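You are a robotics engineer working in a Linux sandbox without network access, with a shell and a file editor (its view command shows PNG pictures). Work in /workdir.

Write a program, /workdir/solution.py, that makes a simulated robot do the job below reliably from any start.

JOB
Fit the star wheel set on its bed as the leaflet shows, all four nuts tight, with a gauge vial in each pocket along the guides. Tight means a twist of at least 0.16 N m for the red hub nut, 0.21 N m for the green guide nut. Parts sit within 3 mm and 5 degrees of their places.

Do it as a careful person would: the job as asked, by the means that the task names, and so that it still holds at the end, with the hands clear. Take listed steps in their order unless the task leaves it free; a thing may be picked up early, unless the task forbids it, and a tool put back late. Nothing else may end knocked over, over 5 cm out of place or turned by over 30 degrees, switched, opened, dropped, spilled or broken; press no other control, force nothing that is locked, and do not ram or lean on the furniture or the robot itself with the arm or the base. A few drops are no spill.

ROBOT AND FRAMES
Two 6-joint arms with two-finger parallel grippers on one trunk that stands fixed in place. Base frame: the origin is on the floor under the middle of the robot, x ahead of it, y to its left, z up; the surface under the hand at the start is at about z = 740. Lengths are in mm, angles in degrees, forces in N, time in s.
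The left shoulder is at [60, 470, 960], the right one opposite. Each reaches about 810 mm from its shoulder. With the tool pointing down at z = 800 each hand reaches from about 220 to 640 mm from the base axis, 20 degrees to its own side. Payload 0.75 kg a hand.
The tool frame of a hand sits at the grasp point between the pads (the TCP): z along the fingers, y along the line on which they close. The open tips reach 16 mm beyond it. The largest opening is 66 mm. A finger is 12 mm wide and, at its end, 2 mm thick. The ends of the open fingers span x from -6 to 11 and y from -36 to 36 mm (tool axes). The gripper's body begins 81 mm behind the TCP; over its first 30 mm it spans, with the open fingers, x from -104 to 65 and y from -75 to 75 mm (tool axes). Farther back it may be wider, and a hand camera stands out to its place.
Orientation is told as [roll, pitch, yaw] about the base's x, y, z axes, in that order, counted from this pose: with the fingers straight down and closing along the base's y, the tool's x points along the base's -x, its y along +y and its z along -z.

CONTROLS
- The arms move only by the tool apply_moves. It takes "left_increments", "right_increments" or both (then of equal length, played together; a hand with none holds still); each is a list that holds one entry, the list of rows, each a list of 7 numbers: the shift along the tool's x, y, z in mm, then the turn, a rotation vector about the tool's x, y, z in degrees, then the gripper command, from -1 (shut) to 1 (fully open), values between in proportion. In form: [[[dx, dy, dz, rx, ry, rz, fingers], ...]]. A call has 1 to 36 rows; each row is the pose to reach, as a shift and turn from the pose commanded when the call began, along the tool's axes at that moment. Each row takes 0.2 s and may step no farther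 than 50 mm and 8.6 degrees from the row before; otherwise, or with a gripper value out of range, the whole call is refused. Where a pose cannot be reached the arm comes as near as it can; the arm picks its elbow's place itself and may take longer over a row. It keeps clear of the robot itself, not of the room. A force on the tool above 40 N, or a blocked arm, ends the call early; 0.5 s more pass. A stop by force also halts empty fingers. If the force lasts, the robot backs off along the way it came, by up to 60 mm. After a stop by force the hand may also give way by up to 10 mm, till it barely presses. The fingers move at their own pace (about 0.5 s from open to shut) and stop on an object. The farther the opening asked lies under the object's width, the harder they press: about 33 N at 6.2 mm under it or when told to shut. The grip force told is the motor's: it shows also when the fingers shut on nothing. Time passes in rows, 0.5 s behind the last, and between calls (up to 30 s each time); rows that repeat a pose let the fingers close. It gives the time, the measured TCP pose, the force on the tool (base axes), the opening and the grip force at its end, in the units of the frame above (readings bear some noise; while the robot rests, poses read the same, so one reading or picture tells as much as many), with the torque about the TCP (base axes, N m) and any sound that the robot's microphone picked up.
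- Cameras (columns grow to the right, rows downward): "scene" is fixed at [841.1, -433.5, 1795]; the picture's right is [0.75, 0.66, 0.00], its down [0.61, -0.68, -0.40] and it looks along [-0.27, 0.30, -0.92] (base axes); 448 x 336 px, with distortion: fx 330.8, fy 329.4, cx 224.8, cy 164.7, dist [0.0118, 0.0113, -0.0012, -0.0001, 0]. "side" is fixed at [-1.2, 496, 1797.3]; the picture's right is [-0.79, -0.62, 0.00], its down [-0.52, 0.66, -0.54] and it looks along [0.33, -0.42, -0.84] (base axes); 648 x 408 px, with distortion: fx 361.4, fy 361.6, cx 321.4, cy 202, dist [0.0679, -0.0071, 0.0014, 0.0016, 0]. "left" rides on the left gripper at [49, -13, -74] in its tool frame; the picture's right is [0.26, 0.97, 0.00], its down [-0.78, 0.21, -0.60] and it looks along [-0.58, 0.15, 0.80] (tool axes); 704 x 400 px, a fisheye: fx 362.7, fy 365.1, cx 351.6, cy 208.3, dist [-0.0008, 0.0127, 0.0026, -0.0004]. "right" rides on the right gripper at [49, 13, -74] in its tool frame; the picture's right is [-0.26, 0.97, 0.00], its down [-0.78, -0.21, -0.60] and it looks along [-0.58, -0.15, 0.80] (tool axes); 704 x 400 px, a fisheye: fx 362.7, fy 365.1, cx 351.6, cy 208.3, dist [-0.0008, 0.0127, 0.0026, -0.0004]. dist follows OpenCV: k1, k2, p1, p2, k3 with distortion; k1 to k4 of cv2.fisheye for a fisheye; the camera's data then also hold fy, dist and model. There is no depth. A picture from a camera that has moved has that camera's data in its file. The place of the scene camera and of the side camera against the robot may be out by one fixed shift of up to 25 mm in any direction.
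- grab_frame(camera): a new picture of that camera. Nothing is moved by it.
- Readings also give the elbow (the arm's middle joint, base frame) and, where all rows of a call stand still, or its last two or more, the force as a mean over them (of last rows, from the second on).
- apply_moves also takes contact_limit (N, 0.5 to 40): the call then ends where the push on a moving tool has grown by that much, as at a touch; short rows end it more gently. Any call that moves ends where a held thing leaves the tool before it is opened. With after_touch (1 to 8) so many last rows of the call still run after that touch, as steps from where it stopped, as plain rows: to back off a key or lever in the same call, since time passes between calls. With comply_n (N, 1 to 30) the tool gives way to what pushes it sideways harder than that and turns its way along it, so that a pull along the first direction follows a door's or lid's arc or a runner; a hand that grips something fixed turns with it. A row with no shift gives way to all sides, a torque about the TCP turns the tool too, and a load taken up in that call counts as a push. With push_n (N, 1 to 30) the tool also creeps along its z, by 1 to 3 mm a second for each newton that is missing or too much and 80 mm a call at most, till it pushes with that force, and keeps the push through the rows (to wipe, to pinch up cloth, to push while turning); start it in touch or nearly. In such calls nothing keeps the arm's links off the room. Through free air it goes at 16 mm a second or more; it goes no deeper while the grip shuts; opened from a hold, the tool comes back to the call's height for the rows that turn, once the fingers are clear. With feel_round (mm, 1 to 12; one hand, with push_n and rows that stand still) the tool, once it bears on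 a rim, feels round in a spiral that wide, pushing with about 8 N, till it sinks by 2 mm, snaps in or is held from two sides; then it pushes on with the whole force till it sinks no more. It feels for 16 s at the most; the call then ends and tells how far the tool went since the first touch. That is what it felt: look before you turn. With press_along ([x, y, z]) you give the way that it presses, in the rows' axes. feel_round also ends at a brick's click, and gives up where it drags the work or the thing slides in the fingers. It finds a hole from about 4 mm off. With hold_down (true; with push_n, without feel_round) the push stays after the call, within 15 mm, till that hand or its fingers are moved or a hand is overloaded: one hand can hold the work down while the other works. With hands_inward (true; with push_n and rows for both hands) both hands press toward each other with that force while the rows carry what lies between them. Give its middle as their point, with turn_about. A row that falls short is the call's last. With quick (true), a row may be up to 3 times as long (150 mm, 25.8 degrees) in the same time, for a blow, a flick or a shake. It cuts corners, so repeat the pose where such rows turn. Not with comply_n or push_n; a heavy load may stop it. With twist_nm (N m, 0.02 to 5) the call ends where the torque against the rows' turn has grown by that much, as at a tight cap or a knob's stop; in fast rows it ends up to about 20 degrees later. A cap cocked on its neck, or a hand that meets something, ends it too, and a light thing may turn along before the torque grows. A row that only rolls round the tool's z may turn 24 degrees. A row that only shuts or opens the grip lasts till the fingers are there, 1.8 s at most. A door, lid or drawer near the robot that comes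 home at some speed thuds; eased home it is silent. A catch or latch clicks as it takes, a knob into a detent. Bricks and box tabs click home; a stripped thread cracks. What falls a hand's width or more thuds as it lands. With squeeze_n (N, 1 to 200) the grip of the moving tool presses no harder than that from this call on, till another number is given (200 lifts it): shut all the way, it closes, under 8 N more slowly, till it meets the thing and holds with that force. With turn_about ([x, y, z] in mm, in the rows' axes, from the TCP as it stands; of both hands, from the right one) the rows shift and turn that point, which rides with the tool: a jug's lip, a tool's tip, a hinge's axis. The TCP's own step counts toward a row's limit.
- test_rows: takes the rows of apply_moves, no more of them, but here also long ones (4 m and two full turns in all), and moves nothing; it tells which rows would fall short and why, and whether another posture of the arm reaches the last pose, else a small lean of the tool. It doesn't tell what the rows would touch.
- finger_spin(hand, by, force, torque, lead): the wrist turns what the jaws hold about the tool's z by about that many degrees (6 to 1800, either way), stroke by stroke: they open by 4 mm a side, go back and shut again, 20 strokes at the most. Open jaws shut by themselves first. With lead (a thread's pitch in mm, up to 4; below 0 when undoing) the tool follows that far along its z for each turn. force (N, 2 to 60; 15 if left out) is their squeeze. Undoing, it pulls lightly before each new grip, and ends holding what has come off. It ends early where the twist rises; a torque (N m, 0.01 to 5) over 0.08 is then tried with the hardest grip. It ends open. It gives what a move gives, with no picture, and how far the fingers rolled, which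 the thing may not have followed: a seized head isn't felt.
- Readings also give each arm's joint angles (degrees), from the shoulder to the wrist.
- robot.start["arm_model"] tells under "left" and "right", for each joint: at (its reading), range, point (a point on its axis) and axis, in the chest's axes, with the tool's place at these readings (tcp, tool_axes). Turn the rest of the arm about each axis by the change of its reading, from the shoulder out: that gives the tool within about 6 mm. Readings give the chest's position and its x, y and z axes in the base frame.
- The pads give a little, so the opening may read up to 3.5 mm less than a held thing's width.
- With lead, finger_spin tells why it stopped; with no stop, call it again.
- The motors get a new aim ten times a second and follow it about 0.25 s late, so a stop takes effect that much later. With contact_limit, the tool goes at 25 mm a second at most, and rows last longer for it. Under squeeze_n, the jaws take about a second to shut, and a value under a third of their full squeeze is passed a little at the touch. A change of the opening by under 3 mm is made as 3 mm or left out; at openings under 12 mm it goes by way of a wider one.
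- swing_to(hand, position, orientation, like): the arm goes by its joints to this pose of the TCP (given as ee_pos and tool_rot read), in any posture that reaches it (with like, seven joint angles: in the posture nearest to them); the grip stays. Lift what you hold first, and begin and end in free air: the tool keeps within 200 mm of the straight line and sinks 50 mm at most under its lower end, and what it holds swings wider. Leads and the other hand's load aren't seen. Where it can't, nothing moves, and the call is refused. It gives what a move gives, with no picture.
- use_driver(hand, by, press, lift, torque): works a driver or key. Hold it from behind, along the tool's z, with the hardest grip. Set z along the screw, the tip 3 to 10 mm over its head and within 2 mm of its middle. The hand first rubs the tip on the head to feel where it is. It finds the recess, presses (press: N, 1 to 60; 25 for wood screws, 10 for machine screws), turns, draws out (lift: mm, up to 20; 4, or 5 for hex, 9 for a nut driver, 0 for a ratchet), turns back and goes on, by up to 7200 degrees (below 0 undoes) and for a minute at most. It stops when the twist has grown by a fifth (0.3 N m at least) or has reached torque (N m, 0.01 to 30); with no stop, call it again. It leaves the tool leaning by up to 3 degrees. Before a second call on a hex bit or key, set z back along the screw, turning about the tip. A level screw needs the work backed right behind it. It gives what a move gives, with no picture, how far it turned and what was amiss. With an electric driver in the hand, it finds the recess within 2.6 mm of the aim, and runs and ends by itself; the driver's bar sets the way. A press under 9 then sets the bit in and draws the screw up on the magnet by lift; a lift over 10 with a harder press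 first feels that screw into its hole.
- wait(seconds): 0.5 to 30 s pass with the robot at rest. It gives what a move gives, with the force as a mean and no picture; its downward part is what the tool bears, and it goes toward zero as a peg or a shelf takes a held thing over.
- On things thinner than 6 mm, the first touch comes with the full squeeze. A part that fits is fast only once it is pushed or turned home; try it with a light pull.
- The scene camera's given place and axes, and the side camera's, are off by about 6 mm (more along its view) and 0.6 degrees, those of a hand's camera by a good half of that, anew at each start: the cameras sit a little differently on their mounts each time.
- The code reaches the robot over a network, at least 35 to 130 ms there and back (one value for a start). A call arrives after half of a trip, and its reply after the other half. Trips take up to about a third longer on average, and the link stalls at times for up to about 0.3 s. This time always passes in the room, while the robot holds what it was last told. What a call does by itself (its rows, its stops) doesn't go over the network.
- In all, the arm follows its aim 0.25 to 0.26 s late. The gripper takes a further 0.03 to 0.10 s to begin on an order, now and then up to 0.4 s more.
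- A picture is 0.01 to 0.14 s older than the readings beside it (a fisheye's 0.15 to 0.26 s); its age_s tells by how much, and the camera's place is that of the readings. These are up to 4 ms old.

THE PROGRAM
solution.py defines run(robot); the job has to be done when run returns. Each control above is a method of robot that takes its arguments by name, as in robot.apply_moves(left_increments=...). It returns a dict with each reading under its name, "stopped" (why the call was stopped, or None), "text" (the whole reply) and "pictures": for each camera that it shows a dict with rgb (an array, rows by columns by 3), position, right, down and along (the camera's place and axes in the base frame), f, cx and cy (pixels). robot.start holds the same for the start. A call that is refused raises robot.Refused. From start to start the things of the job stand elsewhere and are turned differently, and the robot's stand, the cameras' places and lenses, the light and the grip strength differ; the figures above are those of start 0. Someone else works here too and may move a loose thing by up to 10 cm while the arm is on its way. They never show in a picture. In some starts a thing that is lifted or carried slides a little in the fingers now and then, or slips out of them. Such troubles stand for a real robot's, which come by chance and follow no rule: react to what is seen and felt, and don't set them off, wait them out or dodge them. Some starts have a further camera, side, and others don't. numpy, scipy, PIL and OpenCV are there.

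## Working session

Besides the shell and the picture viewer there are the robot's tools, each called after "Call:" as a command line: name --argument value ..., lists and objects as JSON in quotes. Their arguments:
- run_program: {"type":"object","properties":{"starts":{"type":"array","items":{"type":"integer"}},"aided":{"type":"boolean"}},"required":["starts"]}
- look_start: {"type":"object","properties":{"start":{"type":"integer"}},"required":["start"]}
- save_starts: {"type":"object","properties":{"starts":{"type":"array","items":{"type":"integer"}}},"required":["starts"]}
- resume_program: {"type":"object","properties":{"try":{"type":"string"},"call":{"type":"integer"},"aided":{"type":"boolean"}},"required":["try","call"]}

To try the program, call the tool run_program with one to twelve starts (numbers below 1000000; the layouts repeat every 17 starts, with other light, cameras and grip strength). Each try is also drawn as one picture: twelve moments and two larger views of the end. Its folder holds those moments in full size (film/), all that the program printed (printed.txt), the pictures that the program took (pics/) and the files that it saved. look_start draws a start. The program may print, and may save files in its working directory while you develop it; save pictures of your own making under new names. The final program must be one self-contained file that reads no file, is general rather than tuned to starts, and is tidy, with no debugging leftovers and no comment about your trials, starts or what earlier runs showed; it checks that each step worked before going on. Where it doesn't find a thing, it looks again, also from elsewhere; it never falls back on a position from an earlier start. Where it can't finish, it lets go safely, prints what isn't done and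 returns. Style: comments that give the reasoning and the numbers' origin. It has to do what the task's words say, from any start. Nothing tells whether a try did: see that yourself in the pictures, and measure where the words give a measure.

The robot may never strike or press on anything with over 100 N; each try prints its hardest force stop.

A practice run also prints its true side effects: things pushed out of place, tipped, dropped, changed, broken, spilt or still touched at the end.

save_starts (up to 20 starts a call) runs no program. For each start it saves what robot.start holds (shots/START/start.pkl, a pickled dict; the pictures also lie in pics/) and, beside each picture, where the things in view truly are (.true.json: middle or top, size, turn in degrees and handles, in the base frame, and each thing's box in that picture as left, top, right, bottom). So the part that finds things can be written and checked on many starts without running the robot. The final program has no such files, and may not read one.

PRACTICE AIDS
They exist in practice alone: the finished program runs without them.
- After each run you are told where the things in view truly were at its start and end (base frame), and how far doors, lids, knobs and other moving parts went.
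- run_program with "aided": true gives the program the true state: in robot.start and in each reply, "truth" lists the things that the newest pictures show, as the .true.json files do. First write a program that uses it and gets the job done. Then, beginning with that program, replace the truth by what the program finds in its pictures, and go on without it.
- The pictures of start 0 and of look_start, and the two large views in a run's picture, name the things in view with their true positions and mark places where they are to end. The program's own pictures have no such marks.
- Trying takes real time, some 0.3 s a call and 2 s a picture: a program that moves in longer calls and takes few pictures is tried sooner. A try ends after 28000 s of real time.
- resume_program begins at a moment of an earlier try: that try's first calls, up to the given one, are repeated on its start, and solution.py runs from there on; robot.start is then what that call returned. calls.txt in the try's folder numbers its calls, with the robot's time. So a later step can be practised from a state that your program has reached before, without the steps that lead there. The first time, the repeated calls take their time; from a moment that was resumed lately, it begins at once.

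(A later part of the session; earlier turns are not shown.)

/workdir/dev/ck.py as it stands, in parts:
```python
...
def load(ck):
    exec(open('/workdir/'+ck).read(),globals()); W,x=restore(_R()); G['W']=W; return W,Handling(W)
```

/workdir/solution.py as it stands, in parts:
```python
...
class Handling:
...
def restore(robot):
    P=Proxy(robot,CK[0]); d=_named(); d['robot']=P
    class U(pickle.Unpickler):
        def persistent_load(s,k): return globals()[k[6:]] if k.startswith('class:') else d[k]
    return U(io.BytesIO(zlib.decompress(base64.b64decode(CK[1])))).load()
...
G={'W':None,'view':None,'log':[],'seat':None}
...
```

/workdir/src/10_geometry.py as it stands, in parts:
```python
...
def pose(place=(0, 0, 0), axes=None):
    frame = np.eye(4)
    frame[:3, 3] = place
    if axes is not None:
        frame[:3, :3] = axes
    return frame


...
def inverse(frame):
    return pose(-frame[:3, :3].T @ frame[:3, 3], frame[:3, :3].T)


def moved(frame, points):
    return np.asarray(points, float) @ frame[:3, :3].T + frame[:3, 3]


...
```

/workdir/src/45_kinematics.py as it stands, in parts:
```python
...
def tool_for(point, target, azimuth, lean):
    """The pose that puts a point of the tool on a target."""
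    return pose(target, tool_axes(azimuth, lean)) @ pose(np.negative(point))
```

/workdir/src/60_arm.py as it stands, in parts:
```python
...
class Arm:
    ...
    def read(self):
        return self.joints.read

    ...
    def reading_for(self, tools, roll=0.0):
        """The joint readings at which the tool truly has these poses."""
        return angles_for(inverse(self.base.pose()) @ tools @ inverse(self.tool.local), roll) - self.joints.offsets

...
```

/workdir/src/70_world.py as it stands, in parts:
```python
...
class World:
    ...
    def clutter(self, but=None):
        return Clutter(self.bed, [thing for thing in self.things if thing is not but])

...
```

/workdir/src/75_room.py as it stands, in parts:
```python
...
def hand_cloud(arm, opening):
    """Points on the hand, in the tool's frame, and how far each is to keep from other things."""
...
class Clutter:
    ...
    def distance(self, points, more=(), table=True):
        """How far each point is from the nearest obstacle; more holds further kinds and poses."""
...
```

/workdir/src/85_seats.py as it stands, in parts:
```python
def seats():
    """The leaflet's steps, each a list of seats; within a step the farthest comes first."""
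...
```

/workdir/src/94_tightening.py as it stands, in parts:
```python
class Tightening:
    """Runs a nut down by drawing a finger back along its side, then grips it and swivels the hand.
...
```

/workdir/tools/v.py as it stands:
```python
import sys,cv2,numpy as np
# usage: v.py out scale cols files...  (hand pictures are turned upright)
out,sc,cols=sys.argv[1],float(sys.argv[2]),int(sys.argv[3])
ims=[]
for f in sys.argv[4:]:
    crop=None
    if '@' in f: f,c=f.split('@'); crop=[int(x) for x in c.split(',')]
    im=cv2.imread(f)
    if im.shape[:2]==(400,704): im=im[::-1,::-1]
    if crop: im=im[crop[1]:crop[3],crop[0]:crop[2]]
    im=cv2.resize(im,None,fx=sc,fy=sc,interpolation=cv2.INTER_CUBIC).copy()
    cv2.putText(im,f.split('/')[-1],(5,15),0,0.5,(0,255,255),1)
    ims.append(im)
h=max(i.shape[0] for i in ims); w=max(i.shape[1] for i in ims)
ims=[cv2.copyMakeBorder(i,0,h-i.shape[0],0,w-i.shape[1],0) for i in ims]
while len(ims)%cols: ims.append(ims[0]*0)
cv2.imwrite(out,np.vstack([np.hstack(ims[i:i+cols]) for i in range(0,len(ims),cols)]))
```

```bash
cd /workdir && cat dev/spy.py | cut -c1-260; cat tools/l.sh tools/o.sh; for s in 0 7 3; do echo == $s; tail -22 runs/036_start$s/out.txt | cut -c1-240; done
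```

```text
# ---- logging wrappers
def _wrap(cls,name,before=None,after=None):
    f=getattr(cls,name)
    def g(s,*a,**k):
        if before: before(s,*a,**k)
        r=f(s,*a,**k)
        if after: after(s,r,*a,**k)
        return r
    setattr(cls,name,g)
G={'W':None,'view':None,'log':[],'seat':None}
def desc(st,hold):
    arm,g,way=st.best(hold); T=st.place@way@g
    return f"{arm.side[0]} ({st.place[0,3]:.0f},{st.place[1,3]:.0f}) L{180-tilt_of(T):.0f} a{wrap(azimuth_of(T)-arm.azimuth_to(T[:3,3])):.0f} h{way[2,3]:.0f} t{tilt_of(way):.0f} c{st.costs[hold].min():.1f} q{np.round(arm.reading_for(T)[1:5]).astype(int).tolist
def r1(v): return '['+' '.join('%.1f'%x for x in np.ravel(v))+']'
def flush():
    if G['view']:
        arm,v,n=G['view']; say(f'   look {n}',' | '.join(G['log'])); G['log']=[]; G['view']=None
        G['snap'](arm,v,n)
def _snap(arm,view,n,sc=1.25):
    W=G['W']; im=cv2.resize(view.rgb[...,::-1],None,fx=sc,fy=sc,interpolation=cv2.INTER_CUBIC).copy(); back=inverse(G['cam'])
    th=[(s,back@f) for s,f in G['poses']]
    for k,(s,f) in enumerate(th):
        if length(f[:3,3])>330: continue
        p,_=sighted(view,s,f,[t for j,t in enumerate(th) if j!=k and length(t[1][:3,3]-f[:3,3])<200],200)
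        if len(p):
            for u,v in view.pixels(moved(f,p))[::2]: cv2.circle(im,(int(((u+.5)*sc-.5)*16),int(((v+.5)*sc-.5)*16)),10,(255,0,255),-1,cv2.LINE_AA,4)
    cv2.imwrite(f's{n:04d}.jpg',im[::-1,::-1],[cv2.IMWRITE_JPEG_QUALITY,85])
G['snap']=_snap
def _keep(arm): G['cam']=arm.camera.pose(); G['poses']=[(t.shape,t.pose()) for t in G['W'].things]
def _looked(s,v): G['view']=(s,v,s.robot.n); _keep(s)
_wrap(Arm,'look',lambda s:flush(),_looked)
_match=World.match
def match(s,arm,view,thing,shape=None):
    f,sl=_match(s,arm,view,thing,shape); nm=thing.kind.name.replace(' nut','N') if hasattr(thing,'kind') else 'fingers'
    if f is not None:
        if shape is None and G.get('fits') is not None:
            back=inverse(arm.camera.pose())
            if G.get('lastview') is not view: G['lastview']=view; pickle.dump(('view',s.robot.n,cv2.imencode('.png',view.rgb)[1],np.packbits(view.blind),view.focal,view.centre,view.dist),G['fits'])
            pickle.dump(('fit',thing.kind.name,thing is arm.held,f.pose,f.support.mean(),[(o.kind.name,back@o.pose()) for o in s.things if o is not thing]),G['fits']); G['fits'].flush()
        d=gap(inverse(inverse(arm.camera.pose())@thing.pose())@f.pose,pose())
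        G['log'].append(f'{nm}{"*" if thing is arm.held else ""} {f.support.mean():.2f} n{len(f.support)} x{f.state@f.state:.0f}'+(' '+r1(d) if not getattr(thing,'fitted',0) or np.abs(d).max()>1 else ''))
    elif not getattr(thing,'fitted',0): G['log'].append(nm+' none')
    return f,sl
World.match=match
_wrap(World,'observe',None,lambda s,r,arm,*a,**k:_keep(arm))
def rel(arm):
    W=G['W']; p=arm.held; seat=G['seat']
    if p is None or seat is None: return ''
    T=inverse(W.bed.pose()@seat.place)@p.pose()
    if length(T[:2,3])>30: return ''
    a=azimuth_of(arm.tool.pose())-yaw_of(W.bed.pose()); R=about(2,-a)
    return f'rel {r1(R@T[:3,3])} tilt {r1((R@T[:3,2])[:2]*57.3)}'+(f' yaw {wrap(yaw_of(T),p.kind.period):.1f}' if p.kind.name in('guide','wheel') else '')
def _played(s,r,*a,**k):
    x=rel(s)
    if x: say(f'     n{s.robot.n}',x,'lag %.2f'%(s.command-s.read)[1],'q1 %.1f'%s.read[1],'f',r1(s.force),'w',s.opening)
_wrap(Arm,'play',lambda *a,**k:flush(),_played)
_wrap(Arm,'_swing',lambda *a,**k:flush())
def _take(s,route): flush(); say(f'TAKE n{s.world.robot.n} t{s.world.robot.t:.0f} {route.part.kind.name} cost {route.cost:.1f} p{route.prices[route.hold]:.1f}',desc(route.origin,route.hold),'->',desc(route.target,route.hold))
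def _taken(s,r,route):
    flush(); arm,grasp,way=route.origin.best(route.hold); p=route.part; A=inverse(p.local); B=way@grasp; R=about(2,-azimuth_of(B))
    say('  hold err',r1(R@(moved(A,PAD)-moved(B,PAD))),r1(R@gap(A,B)[3:]),'w',arm.opening,'truth',tnear(s.world,p))
_wrap(Handling,'take',_take,_taken)
_wrap(Handling,'put_down',lambda s,route:say(f'PUT n{s.world.robot.n} t{s.world.robot.t:.0f}',desc(route.target,route.hold)))
def _thread(s,H,route,seat): flush(); G['seat']=seat; say(f'THREAD n{H.world.robot.n} t{H.world.robot.t:.0f} {seat.name} entry {seat.entry:.1f}',desc(route.goal,route.hold))
def _threaded(s,r): flush(); G['seat']=None; say('  DONE',s.seat.name,tnear(s.handling.world,s.part))
_wrap(Threading,'__init__',_thread); _wrap(Threading,'run',None,_threaded)
_wrap(Threading,'look',None,lambda s,r,give:(flush(),say('       >',rel(s.arm),'top %.1f'%s.height())))
_note0=Arm._note
def _note(s,reply):
    before=s.read.copy()
    if 'out of reach' in reply['text'] or 'short' in reply['text']: say('  SHORT',s.robot.n,[l for l in reply['text'].split('\n') if 'reach' in l or 'short' in l])
    try: _note0(s,reply)
    finally:
        if G.get('moves') is not None: pickle.dump((s.robot.n,s.side,before,s.read,s.command,s.held and s.held.kind.name,s.force,s.torque,s.opening,G['seat'] is not None),G['moves']); G['moves'].flush()
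Arm._note=_note
G['moves']=open('moves.pkl','wb'); G['fits']=open('fits.pkl','wb')
def tr(W,p):
    t=tnear(W,p); return (t[1][0],t[2]) if t else (0,0)
def w2(T):
    arm=T.arm; a=azimuth_of(arm.tool.pose()); y=tr(T.world,T.nut)[1]
    return f"{r1(T.offset())} a{wrap(a-T.azimuth):.0f} ph{wrap(y-a,60):.0f} y{y:.0f} w{arm.opening} f{(about(2,-a)@arm.force)[0]:.0f} q{arm.read[1]:.1f},{arm.read[3]:.0f},{arm.read[4]:.0f}"
def _tlook(s,r,tool):
    G['log']=[x for x in G['log'] if 'N ' in x and float(x.split()[1])<.6][-1:]; x=' '.join(G['log']); G['log']=[]
    if s.offset()[2]>30: G['snap'](*G['view'])
    G['view']=None; b=tr(s.world,s.nut); say(f'  L{int(s.offset()[2]>30)} n{s.world.robot.n} t{s.world.robot.t:.0f} {b} h {s.height():.1f} ye {wrap(yaw_of(s.nut.pose())-b[1]-30,60):.0f} {r1(s.offset())} {x}')
_wrap(Tightening,'look',None,_tlook)
_wrap(Tightening,'take_stance',None,lambda s,r,*a:say(f'TIGHT n{s.world.robot.n} {s.nut.kind.name} {s.arm.side} stance',s.stance,r1(s.arm.reading_for(s.tool(s.stance[0]))),tr(s.world,s.nut)))
_wrap(Tightening,'embrace',None,lambda s,r:say('  EMB',w2(s)))
_wrap(Tightening,'run',lambda s:G.update(T=s,y0=tr(s.world,s.nut)[1]),lambda s,r:(G.update(T=None),say(f'  TIGHTENED t{s.world.robot.t:.0f} {s.nut.kind.name} short of stop {wrap(tr(s.world,s.nut)[1]-G["y0"]):.0f}')))
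_wrap(Arm,'set_grip',lambda s,o,**k:G.get('T') and s.grip==0 and say('     end',w2(G['T'])),lambda s,r,o,**k:G.get('T') and o==0 and say('     shut',w2(G['T'])))
# l.sh run start pattern [looks]: the THREAD blocks that match
awk -v pat="$3" '/^THREAD|^TAKE|^PUT|^TIGHT/{p=($0~pat)} p{print}' runs/$1_start$2/out.txt | grep -v "checkpoint" | { if [ -z "$4" ]; then grep -v "^   look"; else cat; fi; } | sed 's/ w [0-9.]*$//; s/tilt //; s/ q1 / /; s/^ *//; s/rel //; s/-0\.0 /0 /g; s/ 0\.0/ 0/g' | cut -c1-${5:-170}
# o.sh run start from [to] : compact log from the first line matching 'from'
awk -v a="$3" -v b="${4:-ZZZZ}" 'p&&$0~b{exit} $0~a{p=1} /^Traceback/{exit} p{print}' runs/$1_start$2/out.txt | grep -v checkpoint | sed 's/ w [0-9.]*$//; s/tilt //; s/ q1 / /; s/^ *//; s/rel //; s/-0\.0 /0 /g; s/ 0\.0/ 0/g; s/\[0\.0/[0/g; s/-0\.0\]/0]/g'
== 0
   look 405 guide 0.88 n537 x1 [0.6 3.1 -0.5 0.2 -0.1 0.8]
   look 408 guide 0.89 n493 x1 [0.1 -0.2 -0.4 0.0 0.1 0.0]
   look 415 guide* 0.75 n487 x1 [-1.1 0.8 -0.3 0.0 0.2 -1.6]
  hold err [-1.3 0.1 -0.7] [-0.1 -0.5 1.3] w 27.0 truth ([413.0, 452.0, 850.0], [845.0, 856.0], -74.0, 0)
THREAD n415 t540 the upper guide entry 26.0 l (614,30) L44 a-13 h0 t0 c0.2 q[63, 45, -30, 30]
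     n417 rel [-5.3 -5.0 324.6] tilt [-20.3 -6.0] yaw -0.3 lag -1.08 q1 36.4 f [-8.3 3.3 -3.6] w 26.9
     n418 rel [-2.0 0.6 53.1] tilt [0.6 0.0] yaw -0.1 lag -0.77 q1 58.1 f [-1.8 1.3 0.3] w 26.9
   look 420 bed 0.59 n229 x1 [-0.8 0.3 0.1 -0.1 0.1 -0.2] | wheel 0.01 n25 x0 | guide 0.56 n162 x2 | spacer 0.63 n59 x1 | guide* 0.75 n517 x16 [-2.0 1.7 1.0 1.7 2.9 -1.4]
       > rel [-3.7 0.4 53.5] tilt [3.7 0.6] yaw -1.3 top 56.8
     n421 rel [-3.6 -1.1 31.8] tilt [0.6 0.1] yaw -0.5 lag -3.76 q1 57.4 f [9.0 -3.3 -3.6] w 26.9
   look 423 bed 0.64 n353 x3 [-0.2 -0.0 0.7 -0.1 -0.1 0.1] | wheel 0.66 n109 x3 | guide 0.76 n234 x11 | spacer 0.61 n57 x1 | guide* 0.76 n516 x0 [-0.1 0.0 0.0 0.0 0.1 -0.1]
       > rel [-3.2 -1.2 31.4] tilt [0.6 0.1] yaw -0.5 top 31.9
     n424 rel [-0.9 -0.5 22.6] tilt [-0.0 0.3] yaw 0.5 lag -0.48 q1 58.0 f [-2.5 3.2 3.7] w 26.9
     n425 rel [-1.9 -0.6 18.8] tilt [-0.0 0.9] yaw 0.5 lag -0.36 q1 58.4 f [-4.0 0.9 -0.2] w 26.7
   look 427 bed 0.69 n336 x1 [-0.4 -0.1 0.2 -0.1 0.0 0.1] | wheel 0.38 n229 x4 | guide 0.58 n264 x9 | spacer 0.52 n52 x0 | spacer 0.21 n45 x0 | guide* 0.70 n570 x25 [0.5 -0.2 -1.0 3.8 3.1 -0.2] | guide* 0.51 n536 x2 [-1.3 1.2 -1.6 3.3 2.2 1
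       > rel [-3.0 -0.7 17.2] tilt [3.9 -0.0] yaw 1.5 top 21.4
     n428 rel [-3.9 -1.1 15.7] tilt [1.0 1.5] yaw 0.4 lag -0.46 q1 58.6 f [-9.5 6.7 5.6] w 26.9
   look 430 bed 0.64 n423 x1 [-0.0 -0.4 0.1 -0.2 -0.1 0.0] | wheel 0.16 n161 x4 | guide 0.56 n228 x6 | spacer 0.58 n42 x0 | spacer 0.03 n30 x0 | guide* 0.68 n559 x15 [1.9 -1.8 0.7 1.7 1.9 0.5]
       > rel [-1.1 -1.1 16.1] tilt [3.7 1.6] yaw 1.0 top 18.3
     n431 rel [0.2 -0.7 9.0] tilt [-0.4 0.4] yaw 0.2 lag 0.35 q1 58.9 f [-23.1 13.7 13.5] w 27.0
   look 433 bed 0.51 n372 x7 [-0.5 0.1 1.1 -0.2 0.4 -0.1] | wheel 0.04 n86 x0 | guide 0.28 n126 x5 | spacer 0.03 n37 x0 | guide* 0.16 n503 x5 [-0.4 0.6 -0.5 0.9 0.7 -0.1] | guide* 0.09 n115 x2 [-2.2 2.0 2.8 6.4 6.9 -0.2]
TROUBLE the guide does not lie in the fingers as it should
== 7
   look 161 bed 0.62 n615 x0 [0.2 -0.0 0.1 -0.1 -0.0 0.1] | wheel 0.79 n770 x5 | guide 0.79 n648 x5
  DONE the lower wheel ([614.0, 30.0, 775.0], [764.0, 786.0], 90.0, 0)
checkpoint s3 162
TAKE n162 t186 spacer cost 20.8 p0.0 r (478,-348) L8 a1 h0 t0 c0.0 q[31, 108, -1, 30] -> r (343,23) L8 a-0 h0 t0 c0.0 q[52, 66, -1, 51]
   look 167 spacer 0.87 n157 x1 [1.7 -0.2 -0.3 -0.0 0.1 -0.0]
   look 170 spacer 0.75 n198 x1 [-0.5 -0.4 -0.3 -0.0 0.1 0.0]
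   look 179 spacer* 0.70 n208 x2 [-1.2 -0.1 -0.3 -0.3 1.3 0.0]
  hold err [-0.2 0.3 -0.1] [0.4 1.5 0.2] w 18.7 truth ([477.0, -347.0, 850.0], [844.0, 856.0], 173.0, 0)
Traceback (most recent call last):
  File "solution.py", line 1737, in run
    try: f(robot)
         ~^^^^^^^
  File "solution.py", line 1898, in run
    W,H=setup(robot); checkpoint(W,'s0'); work(W,H,0,16)
                                          ~~~~^^^^^^^^^^
  File "solution.py", line 1890, in work
    p=fill(W,H,seats()[k])
  File "solution.py", line 1886, in fill
    arm=route.target.best(route.hold)[0]; H.put_down(route); H.inspect(arm,moved(part.pose(),(70,0,0) if part.kind.name=='guide' else (0,0,0)),part)
        ^^^^^^^^^^^^^^^^^
AttributeError: 'NoneType' object has no attribute 'best'

== 3
   look 222 spacer none
TROUBLE the spacer is not where it was
TAKE n225 t295 spacer cost 1.5 p0.6 l (346,46) L54 a13 h0 t0 c0.2 q[40, 117, -26, -32] -> l (653,29) L54 a-3 h0 t0 c0.7 q[66, 46, -8, 15]
   look 230 spacer 0.79 n92 x0 [0.4 0.5 -0.0 -0.0 -0.0 0.0]
   look 233 spacer none
TROUBLE the spacer is not where it was
TAKE n236 t312 spacer cost 1.5 p0.6 l (346,46) L54 a13 h0 t0 c0.2 q[40, 117, -26, -32] -> l (653,29) L54 a-3 h0 t0 c0.7 q[66, 46, -8, 15]
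   look 241 spacer 0.77 n93 x0 [0.5 0.1 0.1 -0.0 -0.0 0.0]
   look 244 spacer none
TROUBLE the spacer is not where it was
Traceback (most recent call last):
  File "solution.py", line 1737, in run
    try: f(robot)
         ~^^^^^^^
  File "solution.py", line 1898, in run
    W,H=setup(robot); checkpoint(W,'s0'); work(W,H,0,16)
                                          ~~~~^^^^^^^^^^
  File "solution.py", line 1891, in work
    if 'nut' in p.kind.name: checkpoint(W,f'on{k}'); Tightening(H,p,seats()[k]).run()
                ^^^^^^
AttributeError: 'NoneType' object has no attribute 'kind'
```

```bash
cd /workdir && sh tools/o.sh 036 4 ^TIGHT | cut -c1-150 | head -150
```

```text
TIGHT n502 green nut left stance (-6, 61) [-35.4 67.6 40.8 4.5 11.0 -1.3] (803.0, 25.0)
L1 n505 t657 (803.0, 25.0) h 8.1 ye 0 [-39.9 0.2 39.2] 
L0 n508 t661 (803.0, 25.0) h 8.2 ye 11 [-19.4 0.8 -1.7] 
L0 n513 t674 (803.0, -155.0) h 7.6 ye 2 [-17.8 -0.2 0.2] 
L0 n518 t687 (802.0, 21.0) h 6.9 ye 6 [-18.5 -0.7 -4.3] 
L0 n523 t700 (802.0, -160.0) h 6.3 ye 6 [-18.7 1.2 -3.1] 
L0 n528 t713 (801.0, 29.0) h 5.6 ye 0 [-17.7 -0.5 2.9] 
L0 n533 t727 (800.0, -149.0) h 5.1 ye 3 [-18.5 0 -2.8] 
L0 n538 t740 (800.0, 81.0) h 4.7 ye 1 [-18.7 -0.2 -2.6] 
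L0 n543 t754 (799.0, -97.0) h 4.0 ye 4 [-19.2 0 -2.7] 
L0 n548 t767 (799.0, 82.0) h 3.5 ye 3 [-19.8 -0.6 -4.5] 
L0 n553 t780 (798.0, -98.0) h 2.8 ye 4 [-18.3 -0.1 -2.4] 
L0 n558 t794 (797.0, 82.0) h 2.1 ye 3 [-19.9 -0.6 -4.2] 
L0 n563 t808 (797.0, -92.0) h 1.4 ye 0 [-18.1 -0.2 -2.5] 
L0 n568 t820 (796.0, 135.0) h 0.9 ye 2 [-19.1 0 -3.1] 
L0 n573 t834 (796.0, 39.0) h 0.6 ye -2 [-18.3 -0.3 -2.9] 
L0 n578 t847 (796.0, 37.0) h 0.6 ye -2 [-19.3 -0.7 -3.4] 
TIGHT n579 green nut left stance (0, 61) [-35.4 70.2 37.0 4.6 12.4 -1.4] (796.0, 37.0)
L1 n582 t852 (796.0, 37.0) h 0.8 ye -1 [-39.5 1.6 43.6] 
EMB [-0.2 1.2 -0.7] a2 ph9 y37 w34.5 f-9 q70.1,18,11
shut [0.5 -0.4 -0.6] a2 ph9 y37 w25.4 f-12 q70.4,18,11
end [0.5 -0.5 -0.7] a-3 ph9 y31 w25.4 f-8 q70.3,-18,11
L1 n591 t866 (796.0, 31.0) h 0.9 ye -2 [-39.4 -1.1 43.9] 
EMB [-0.5 0.5 -1.4] a-2 ph8 y31 w34.4 f-9 q70.1,-8,11
shut [0.1 -0.5 -0.9] a-2 ph8 y31 w25.2 f-18 q70.3,-9,12
end [0.1 -0.4 -1.0] a-4 ph7 y29 w25.1 f-12 q70.2,-21,11
L1 n600 t879 (796.0, 29.0) h 0.9 ye -0 [-39.2 0.1 44.7] 
EMB [-0.4 1.1 -1.3] a-2 ph6 y29 w34.1 f-9 q70.1,-8,12
shut [0.2 -0.4 -1.3] a-2 ph6 y29 w25.1 f-26 q70.4,-8,12
end [0 -0.4 -1.3] a-4 ph6 y28 w24.9 f-9 q70.3,-20,12
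L1 n609 t891 (796.0, 28.0) h 1.0 ye -2 [-38.5 -0.9 44.9] 
EMB [-0.1 0.1 -0.4] a-4 ph7 y28 w34.9 f-7 q70.2,-22,12
shut [0.4 -0.2 0.1] a-4 ph7 y28 w25.3 f-11 q70.2,-22,11
end [0.5 -0.2 -0.1] a-5 ph6 y27 w25.3 f-7 q70.2,-27,11
L1 n618 t903 (796.0, 27.0) h 1.0 ye -1 [-39.1 -0.6 44.6] 
EMB [-0.3 -0.3 -1.4] a-4 ph6 y27 w34.3 f-7 q70.2,-22,11
shut [0.5 -0.5 -0.5] a-5 ph6 y27 w25.1 f-15 q70.4,-24,12
end [0.6 -0.5 -0.6] a-5 ph6 y27 w25.1 f-11 q70.4,-23,12
L1 n627 t916 (796.0, 27.0) h 1.0 ye -0 [-39.2 -0.8 44.0] 
EMB [-0.7 -0.3 -1.1] a-4 ph6 y27 w34.1 f-7 q70.1,-21,12
shut [0 -0.3 -1.0] a-4 ph6 y27 w25.0 f-23 q70.2,-22,11
end [0.1 -0.5 -1.2] a-4 ph6 y27 w25.0 f-24 q70.3,-22,11
L1 n636 t928 (796.0, 27.0) h 1.0 ye -0 [-38.8 -1.5 44.5] 
EMB [-0.1 -0.3 -1.4] a-4 ph6 y27 w35.0 f-6 q70.3,-21,12
shut [0.7 -0.2 -0.3] a-4 ph6 y27 w25.2 f-9 q70.4,-23,11
end [0.8 -0.1 -0.4] a-5 ph6 y27 w25.2 f-2 q70.4,-26,11
L1 n645 t941 (796.0, 27.0) h 1.0 ye -0 [-39.2 -0.3 44.0] 
EMB [0.1 0 -1.2] a-5 ph6 y27 w34.2 f-7 q70.3,-24,11
shut [0.4 -0.3 -1.0] a-4 ph6 y27 w25.0 f-9 q70.3,-23,11
end [0.4 -0.3 -1.2] a-4 ph6 y27 w25.0 f-12 q70.4,-23,11
L1 n654 t953 (796.0, 27.0) h 1.0 ye 1 [-40.0 -0.7 43.5] 
EMB [0.2 0.5 -0.8] a-3 ph5 y27 w35.0 f-8 q70.4,-14,12
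shut [0.8 -0.2 -0.6] a-4 ph4 y26 w25.0 f-7 q70.5,-16,12
end [0.9 -0.1 -0.7] a-4 ph4 y26 w25.0 f-6 q70.4,-23,11
L1 n663 t966 (796.0, 26.0) h 1.0 ye 0 [-39.6 0.5 43.7] 
EMB [0.5 -0.1 0.4] a-4 ph5 y26 w35.0 f-7 q70.2,-23,11
shut [1.5 -0.2 1.7] a-4 ph5 y26 w25.2 f-4 q70.4,-23,11
end [1.6 -0.2 1.6] a-5 ph4 y25 w25.1 f-4 q70.4,-30,11
L1 n673 t979 (796.0, 25.0) h 1.0 ye -1 [-38.0 -0.2 45.5] 
EMB [-0.3 0.1 -1.2] a-4 ph4 y25 w34.1 f-7 q70.1,-21,11
shut [0.6 -0.3 -1.2] a-4 ph4 y25 w24.9 f-23 q70.5,-20,12
end [0.6 -0.3 -1.2] a-4 ph4 y25 w24.9 f-22 q70.5,-20,12
L1 n682 t991 (796.0, 25.0) h 1.1 ye -1 [-40.2 -1.3 43.5] 
EMB [0 0.1 -0.8] a-4 ph4 y25 w34.9 f-8 q70.2,-20,12
shut [0.4 -0.1 -0.5] a-4 ph3 y25 w24.9 f-17 q70.3,-19,12
end [0.6 0 -0.7] a-4 ph4 y25 w24.9 f-11 q70.3,-23,11
L1 n691 t1004 (796.0, 25.0) h 1.1 ye 0 [-40.0 -0.1 43.8] 
TIGHT n692 green nut left stance (-4, 61) [-35.3 68.6 40.3 4.5 10.4 -1.2] (796.0, 25.0)
L1 n695 t1007 (796.0, 25.0) h 1.1 ye -0 [-39.6 -0.5 40.8] 
L0 n698 t1011 (796.0, 25.0) h 1.0 ye 2 [-19.2 0.3 -1.4] 
L0 n703 t1023 (796.0, 24.0) h 0.7 ye 5 [-18.3 -0.2 -1.6] 
L0 n708 t1036 (796.0, 24.0) h 0.7 ye 2 [-17.8 -0.3 -2.3] 
TIGHT n709 green nut left stance (-1, 61) [-35.3 70.0 37.3 3.9 12.2 -0.7] (796.0, 24.0)
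L1 n712 t1041 (796.0, 24.0) h 0.9 ye 1 [-39.9 -0.6 43.3] 
EMB [-0.9 0.7 -0.7] a-4 ph3 y24 w33.9 f-6 q69.9,-21,11
shut [-0.2 -0.2 -1.1] a-4 ph2 y24 w24.8 f-16 q70.2,-20,11
end [-0.2 -0.1 -1.2] a-4 ph2 y24 w24.8 f-15 q70.2,-20,11
L1 n721 t1053 (796.0, 24.0) h 1.0 ye 0 [-39.5 -0.8 43.4] 
EMB [0.7 0.2 1.3] a-4 ph3 y24 w34.8 f-7 q70.2,-23,12
shut [0.9 -0.1 1.3] a-5 ph3 y24 w24.9 f-9 q70.3,-24,12
end [0.9 -0.1 1.3] a-5 ph3 y24 w24.9 f-5 q70.3,-25,12
L1 n731 t1066 (796.0, 23.0) h 1.0 ye -1 [-39.0 -2.7 45.2] 
EMB [-0.8 1.0 -1.2] a-4 ph2 y23 w34.9 f-6 q70.0,-23,11
shut [-0.5 -0.1 -0.9] a-5 ph2 y23 w24.8 f-3 q70.0,-25,11
end [-0.5 -0.1 -0.9] a-5 ph2 y23 w24.8 f-3 q70.0,-25,11
L1 n741 t1079 (796.0, 23.0) h 1.0 ye 1 [-39.8 -0.5 43.4] 
EMB [0 0.9 0.9] a-5 ph2 y23 w34.8 f-8 q70.2,-24,13
shut [0.1 -0.1 0.8] a-5 ph2 y23 w24.9 f-6 q70.2,-24,13
end [0.2 -0.1 0.8] a-5 ph3 y23 w24.9 f-5 q70.3,-27,13
L1 n752 t1094 (796.0, 23.0) h 1.0 ye 1 [-39.2 -1.2 44.3] 
EMB [-1.1 -0.3 -1.0] a-4 ph2 y23 w34.9 f-7 q69.8,-20,11
shut [-0.6 -0.2 -0.8] a-4 ph2 y23 w24.8 f-18 q70.0,-21,11
end [-0.5 -0.3 -0.8] a-4 ph2 y23 w24.8 f-20 q70.0,-21,11
L1 n761 t1106 (796.0, 23.0) h 1.1 ye 1 [-39.9 -0.9 43.7] 
EMB [-0.3 -0.3 -1.5] a-4 ph2 y23 w34.8 f-8 q70.2,-20,11
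shut [-0.1 -0.2 -1.3] a-4 ph1 y23 w24.8 f-4 q70.2,-19,11
end [0 -0.1 -1.4] a-4 ph1 y23 w24.8 f-5 q70.3,-19,11
L1 n770 t1118 (796.0, 23.0) h 1.1 ye 1 [-39.9 -1.2 44.0] 
EMB [-0.4 -0.6 -0.2] a-4 ph2 y23 w34.8 f-6 q70.0,-21,11
shut [-0.1 -0.3 0.2] a-4 ph2 y23 w24.8 f-10 q70.0,-21,11
end [0 -0.2 0] a-4 ph2 y23 w24.8 f-8 q70.0,-24,11
L1 n779 t1130 (796.0, 23.0) h 1.1 ye 1 [-39.3 -0.8 44.0] 
EMB [0.5 0.5 0.7] a-5 ph2 y23 w34.8 f-8 q70.3,-23,12
shut [0.6 0 0.6] a-4 ph2 y23 w24.9 f-5 q70.3,-22,12
end [0.6 -0.1 0.4] a-5 ph2 y23 w24.9 f-6 q70.3,-25,12
L1 n789 t1143 (796.0, 23.0) h 1.1 ye 0 [-38.8 -1.3 44.2] 
EMB [-0.8 -0.3 -1.5] a-4 ph2 y23 w34.9 f-7 q69.9,-21,11
shut [-0.2 -0.3 -1.5] a-4 ph2 y23 w24.8 f-21 q70.2,-22,11
end [-0.2 -0.3 -1.5] a-4 ph2 y23 w24.8 f-21 q70.2,-22,11
L1 n798 t1155 (796.0, 23.0) h 1.1 ye 1 [-39.3 -0.5 44.5] 
EMB [-0.7 0 -0.4] a-4 ph2 y23 w34.8 f-6 q69.9,-22,11
shut [-0.1 0.1 -0.4] a-4 ph2 y23 w24.8 f-6 q70.1,-22,11
end [0 0.1 -0.5] a-4 ph2 y23 w24.8 f-6 q70.1,-25,11
L1 n807 t1168 (796.0, 23.0) h 1.1 ye -1 [-37.6 -1.3 45.9] 
EMB [-0.7 0.1 -0.3] a-4 ph2 y23 w34.8 f-5 q69.9,-23,11
shut [-0.4 -0.1 -0.1] a-5 ph2 y23 w24.8 f-8 q70.0,-25,11
end [-0.4 -0.1 -0.1] a-5 ph2 y23 w24.8 f-10 q70.0,-24,11
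L1 n817 t1181 (796.0, 23.0) h 1.1 ye -1 [-40.2 -1.0 43.8] 
EMB [-0.4 0.2 -1.4] a-4 ph1 y23 w34.8 f-7 q70.2,-19,12
shut [0 -0.2 -1.1] a-4 ph1 y22 w24.8 f-13 q70.3,-22,12
end [0.1 0 -0.9] a-4 ph1 y22 w24.8 f-14 q70.3,-22,12
L1 n826 t1194 (796.0, 22.0) h 1.1 ye 1 [-39.9 -0.7 44.1] 
TROUBLE the green nut does not get tight
```

```bash
cd /workdir && python tools/v.py /tmp/a.png 0.9 2 runs/036_start0/s0423.jpg runs/036_start0/s0427.jpg runs/036_start0/s0430.jpg runs/036_start0/s0433.jpg
```

```text
(no output)
```

View /tmp/a.png

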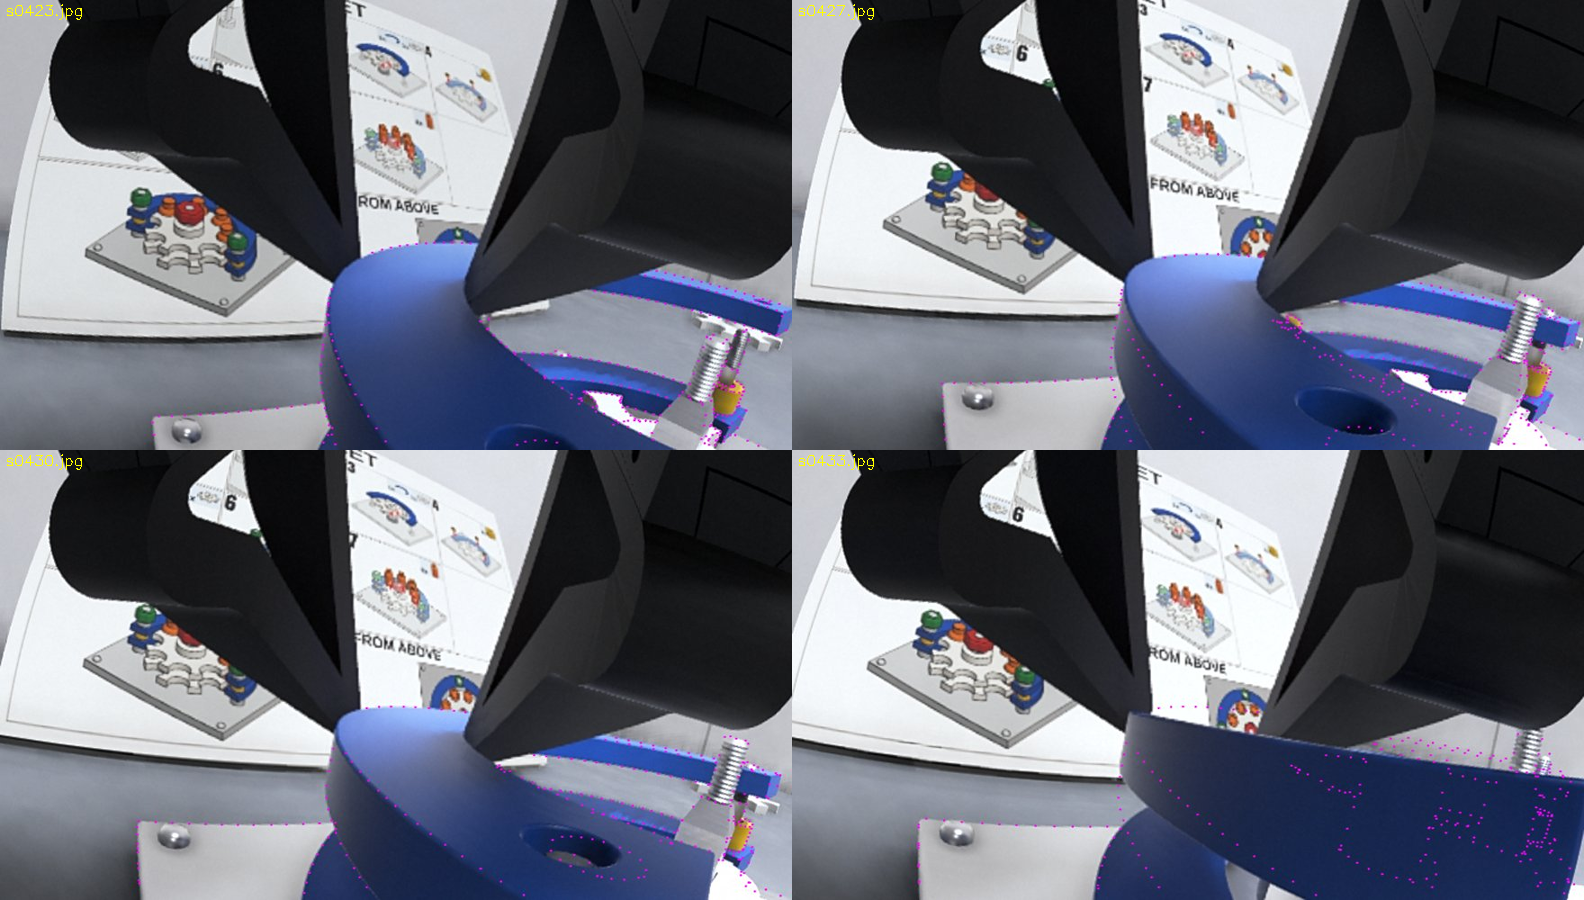

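```bash
cd /workdir && cat dev/ck.py; ls runs/036_start4/ck_* runs/036_start7/ck_* runs/036_start3/ck_* runs/036_start0/ck_* | sed 's/runs.036_//' | tr '\n' ' '; cat > dev/u7.py <<'E'
exec(open('/workdir/dev/ck.py').read())
import glob
W,H=load(glob.glob('runs/036_start4/ck_on8_*')[0])
nut=[t for t in W.things if t.kind.name=='green nut' and t.fitted][0]
nut.local[2,3]=44.8
T=Tightening(H,nut,seats()[8]); arm=T.arm
cl=W.clutter(nut); pts,mg=hand_cloud(arm,25)
toB=inverse(W.bed.pose())
for stance in ((0,61),(0,58),(0,64),(0,67)):
    T.stance=stance; print(stance, arm.reading_for(T.tool(0)))
    for a in (8,4,0,-4,-8,-12,-16,-20,-25):
        tool=tool_for(T.TIPS,nut.pose()[:3,3]+(0,0,19.5),T.azimuth+a,stance[1])
        d=cl.distance(moved(tool,pts)); k=(d/mg).argmin()
        print('  ',a,'%.1f'%d[k],'%.1f'%(d/mg)[k],pts[k],moved(toB@tool,pts[k]), arm.reading_for(tool)[1:5])
E
python dev/u7.py
```

```text
import os,sys
_src=open('/workdir/solution.py').read(); os.chdir('/tmp'); exec(compile(_src,'solution.py','exec'))
class _R: start={}; Refused=Exception
def load(ck):
    exec(open('/workdir/'+ck).read(),globals()); W,x=restore(_R()); G['W']=W; return W,Handling(W)
start0/ck_s0_30.txt start0/ck_s1_74.txt start0/ck_s2_141.txt start0/ck_s3_191.txt start0/ck_s4_275.txt start0/ck_s5_351.txt start0/ck_s6_399.txt start3/ck_s0_30.txt start3/ck_s1_75.txt start3/ck_s2_121.txt start3/ck_s3_166.txt start4/ck_on8_500.txt start4/ck_s0_30.txt start4/ck_s1_77.txt start4/ck_s2_124.txt start4/ck_s3_165.txt start4/ck_s4_273.txt start4/ck_s5_341.txt start4/ck_s6_389.txt start4/ck_s7_429.txt start4/ck_s8_467.txt start7/ck_s0_30.txt start7/ck_s1_76.txt start7/ck_s2_119.txt start7/ck_s3_162.txt Traceback (most recent call last):
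  File "/workdir/dev/u7.py", line 3, in <module>
    W,H=load(glob.glob('runs/036_start4/ck_on8_*')[0])
             ~~~~~~~~~~~~~~~~~~~~~~~~~~~~~~~~~~~~~^^^
IndexError: list index out of range
```

```bash
cd /workdir && cat > dev/ck.py <<'E'
import os,sys,glob
_src=open('/workdir/solution.py').read(); os.chdir('/tmp'); exec(compile(_src,'solution.py','exec'))
class _R: start={}; Refused=Exception
def load(ck):
    exec(open(glob.glob('/workdir/'+ck)[0]).read(),globals()); W,x=restore(_R()); G['W']=W; return W,Handling(W)
E
sed -i "s|glob.glob('runs/036_start4/ck_on8_\*')\[0\]|'runs/036_start4/ck_on8_*'|" dev/u7.py; python dev/u7.py
```

```text
(0, 61) [-35.37  70.87  35.57   4.51  13.03  -1.19]
   8 0.3 0.1 [ 29.75 -35.   -56.5 ] [ 2.61  2.99 71.6 ] [72.05 33.18 37.02 17.56]
   4 5.9 2.4 [ 29.75 -35.   -56.5 ] [ 3.04  8.95 71.6 ] [71.18 34.95 23.86 14.37]
   0 6.0 2.4 [ 64.34  -6.91 -74.64] [-7.23 56.46 50.16] [70.87 35.57  4.51 13.03]
   -4 5.7 2.3 [ 66.5   -7.5  -77.65] [-6.29 64.79 49.73] [ 71.09  35.11 -15.52  14.  ]
   -8 4.5 1.8 [ 70.82  -8.68 -83.66] [-7.75 75.3  48.87] [ 71.86  33.5  -29.86  16.94]
   -12 0.5 0.2 [ 61.51  -6.24 -90.83] [-1.7  84.75 60.49] [ 73.32  30.51 -37.94  21.21]
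   -16 -1.8 -0.7 [ 63.59 -10.91 -88.42] [ 1.55 86.97 57.51] [ 75.84  25.34 -41.4   26.59]
   -20 -1.2 -0.5 [ 64.64 -19.46 -86.  ] [ 1.84 86.51 55.41] [nan nan nan nan]
   -25 3.0 1.2 [ 66.71 -24.14 -83.59] [ 6.27 90.36 52.43] [nan nan nan nan]
(0, 58) [-35.38  72.34  30.65   3.8   19.48  -0.48]
   8 3.1 1.3 [ 29.5 -34.9 -53. ] [ 5.87  1.49 74.03] [73.8  27.7  26.9  23.29]
   4 6.3 2.7 [ 29.5 -34.9 -53. ] [ 6.19  7.22 74.03] [72.71 29.9  16.71 20.54]
   0 11.9 4.7 [ 64.34  -6.91 -74.64] [-7.71 56.79 55.97] [72.34 30.65  3.8  19.48]
   -4 11.6 4.7 [ 70.82  -8.68 -83.66] [-13.29  68.83  55.26] [72.6  30.09 -9.37 20.25]
   -8 10.0 4.0 [ 64.62  -7.05 -88.44] [-7.7  77.44 63.06] [ 73.57  28.11 -20.13  22.75]
   -12 2.0 0.8 [ 67.72  -7.86 -86.05] [-2.37 83.1  59.16] [ 75.51  24.13 -27.31  26.84]
   -16 -1.0 -0.4 [ 69.8  -12.54 -83.64] [ 0.66 85.5  56.12] [ 80.74  13.53 -29.53  34.1 ]
   -20 -1.3 -0.5 [ 67.74 -20.27 -83.61] [ 1.23 85.96 57.85] [nan nan nan nan]
   -25 3.0 1.2 [ 66.71 -24.14 -83.59] [ 6.03 90.75 58.71] [nan nan nan nan]
(0, 64) [-35.37  70.12  39.13   6.28   7.23  -2.97]
   8 0.1 0.0 [ 68.77 -16.41 -83.63] [-26.58  38.18  44.34] [71.17 36.99 53.04 13.37]
   4 0.8 0.3 [ 62.18  -6.32 -71.63] [-6.73 47.89 45.  ] [70.4  38.57 38.6   9.29]
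   0 0.2 0.1 [ 64.34  -6.91 -74.64] [-6.49 55.96 44.38] [70.12 39.13  6.28  7.23]
   -4 0.3 0.1 [ 64.34  -6.91 -74.64] [-2.34 62.42 44.39] [ 70.31  38.71 -28.91   8.73]
   -8 -1.8 -0.7 [ 70.82  -8.68 -83.66] [-7.03 74.65 42.52] [ 71.    37.27 -45.95  12.59]
   -12 -1.8 -0.7 [ 70.82  -8.68 -83.66] [-1.58 81.1  42.52] [ 72.26  34.66 -52.29  17.4 ]
   -16 -1.8 -0.7 [ 60.49 -10.1  -90.81] [ 2.01 87.7  54.95] [ 74.31  30.44 -53.83  22.79]
   -20 -1.8 -0.7 [ 70.82  -8.68 -83.66] [10.61 92.78 42.53] [ 77.86  23.15 -52.23  29.09]
   -25 -0.9 -0.4 [ 69.8  -12.54 -83.64] [15.93 96.81 43.44] [nan nan nan nan]
(0, 67) [-35.37  69.85  41.78  20.14   1.9  -16.84]
   8 -4.5 -1.8 [ 67.74 -20.27 -83.61] [-26.83  34.    39.03] [70.84 39.77 77.17 11.08]
   4 -2.8 -1.1 [ 60.13 -14.05 -71.59] [-8.91 40.21 41.35] [70.11 41.25 74.06  6.08]
   0 -4.7 -1.9 [ 62.18  -6.32 -71.63] [-2.19 53.74 39.48] [69.85 41.78 20.14  1.9 ]
   -4 -4.2 -1.7 [ 62.18  -6.32 -71.63] [ 1.8  59.9  39.48] [ 70.03  41.38 -66.43   5.2 ]
   -8 -2.8 -1.1 [ 60.13 -14.05 -71.59] [ 1.62 59.5  41.36] [ 70.67  40.03 -71.61  10.17]
   -12 -3.5 -1.4 [ 65.56  -7.27 -83.04] [ 2.15 79.22 40.84] [ 71.83  37.61 -70.66  15.33]
   -16 -4.9 -1.9 [ 62.18  -6.32 -71.63] [16.19 76.53 39.48] [ 73.66  33.81 -68.    20.71]
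   -20 -4.9 -1.9 [ 62.18  -6.32 -71.63] [21.72 81.36 39.49] [ 76.57  27.8  -64.13  26.53]
   -25 -4.9 -1.9 [ 62.18  -6.32 -71.63] [29.08 86.83 39.49] [nan nan nan nan]
```

```bash
cd /workdir && python tools/v.py /tmp/a.png 0.8 2 runs/036_start3/s0230.jpg runs/036_start3/s0233.jpg; grep -n "TAKE\|PUT" runs/036_start3/out.txt | cut -c1-170 | tail -8
```

```text
75:TAKE n121 t151 wheel cost 0.8 p0.3 r (615,-187) L38 a32 h0 t0 c0.4 q[51, 74, 45, 30] -> r (565,30) L38 a0 h0 t0 c0.1 q[63, 44, -2, 33]
104:TAKE n166 t203 spacer cost 8.7 p0.0 r (429,-412) L8 a-2 h0 t0 c0.0 q[24, 122, -2, 24] -> r (302,3) L8 a-3 h0 t0 c0.0 q[46, 79, -2, 46]
109:PUT n181 t222 r (347,48) L6 a5 h0 t0 c0.0 q[60, 50, -1, 62]
112:TAKE n191 t240 spacer cost 1.6 p0.6 l (347,48) L54 a14 h0 t0 c0.3 q[40, 118, -28, -32] -> l (653,29) L54 a-3 h0 t0 c0.7 q[66, 46, -8, 15]
116:TAKE n203 t260 spacer cost 1.5 p0.6 l (346,46) L54 a13 h0 t0 c0.2 q[40, 117, -26, -32] -> l (653,29) L54 a-3 h0 t0 c0.7 q[66, 46, -8, 15]
120:TAKE n214 t277 spacer cost 1.5 p0.6 l (346,46) L54 a13 h0 t0 c0.2 q[40, 117, -26, -32] -> l (653,29) L54 a-3 h0 t0 c0.7 q[66, 46, -8, 15]
124:TAKE n225 t295 spacer cost 1.5 p0.6 l (346,46) L54 a13 h0 t0 c0.2 q[40, 117, -26, -32] -> l (653,29) L54 a-3 h0 t0 c0.7 q[66, 46, -8, 15]
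128:TAKE n236 t312 spacer cost 1.5 p0.6 l (346,46) L54 a13 h0 t0 c0.2 q[40, 117, -26, -32] -> l (653,29) L54 a-3 h0 t0 c0.7 q[66, 46, -8, 15]
```

View /tmp/a.png

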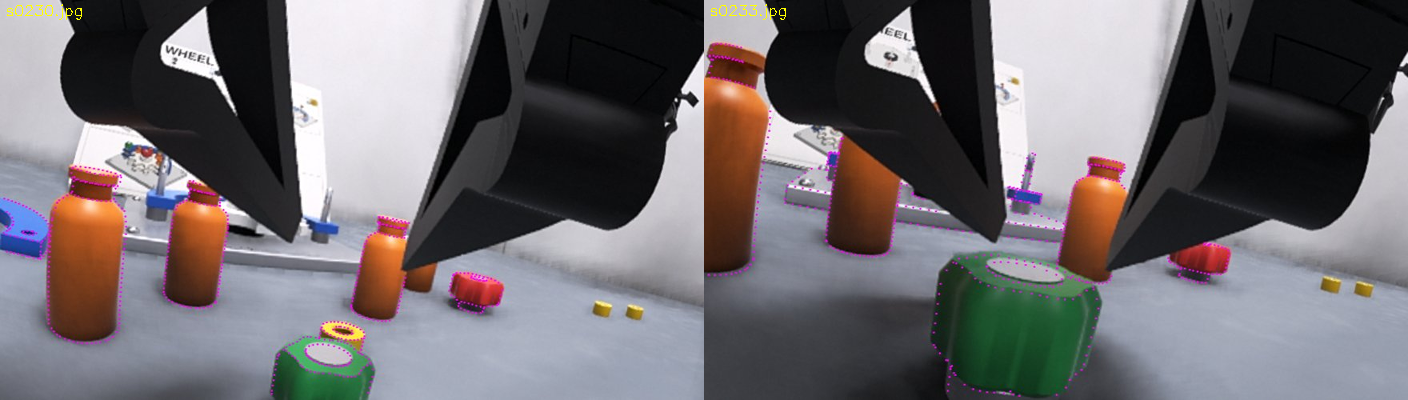

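```bash
cd /workdir && ls shots; ls shots/0/pics; python - <<'E'
import cv2,numpy as np,glob
ims=[cv2.imread(f'shots/{k}/pics/'+[f for f in sorted(__import__('os').listdir(f'shots/{k}/pics')) if f.endswith('scene.png')][0]) for k in list(range(0,19))+[35]]
rows=[np.hstack(ims[i:i+5]) for i in range(0,20,5)]
cv2.imwrite('/tmp/a.png',cv2.resize(np.vstack(rows),None,fx=.85,fy=.85,interpolation=cv2.INTER_AREA))
E
```

```text
0
1
10
100
11
12
13
14
15
16
17
18
2
3
35
4
5
6
7
8
9
000_left.json
000_left.png
000_left.true.json
000_right.json
000_right.png
000_right.true.json
000_scene.json
000_scene.png
000_scene.true.json
000_side.json
000_side.png
000_side.true.json
```

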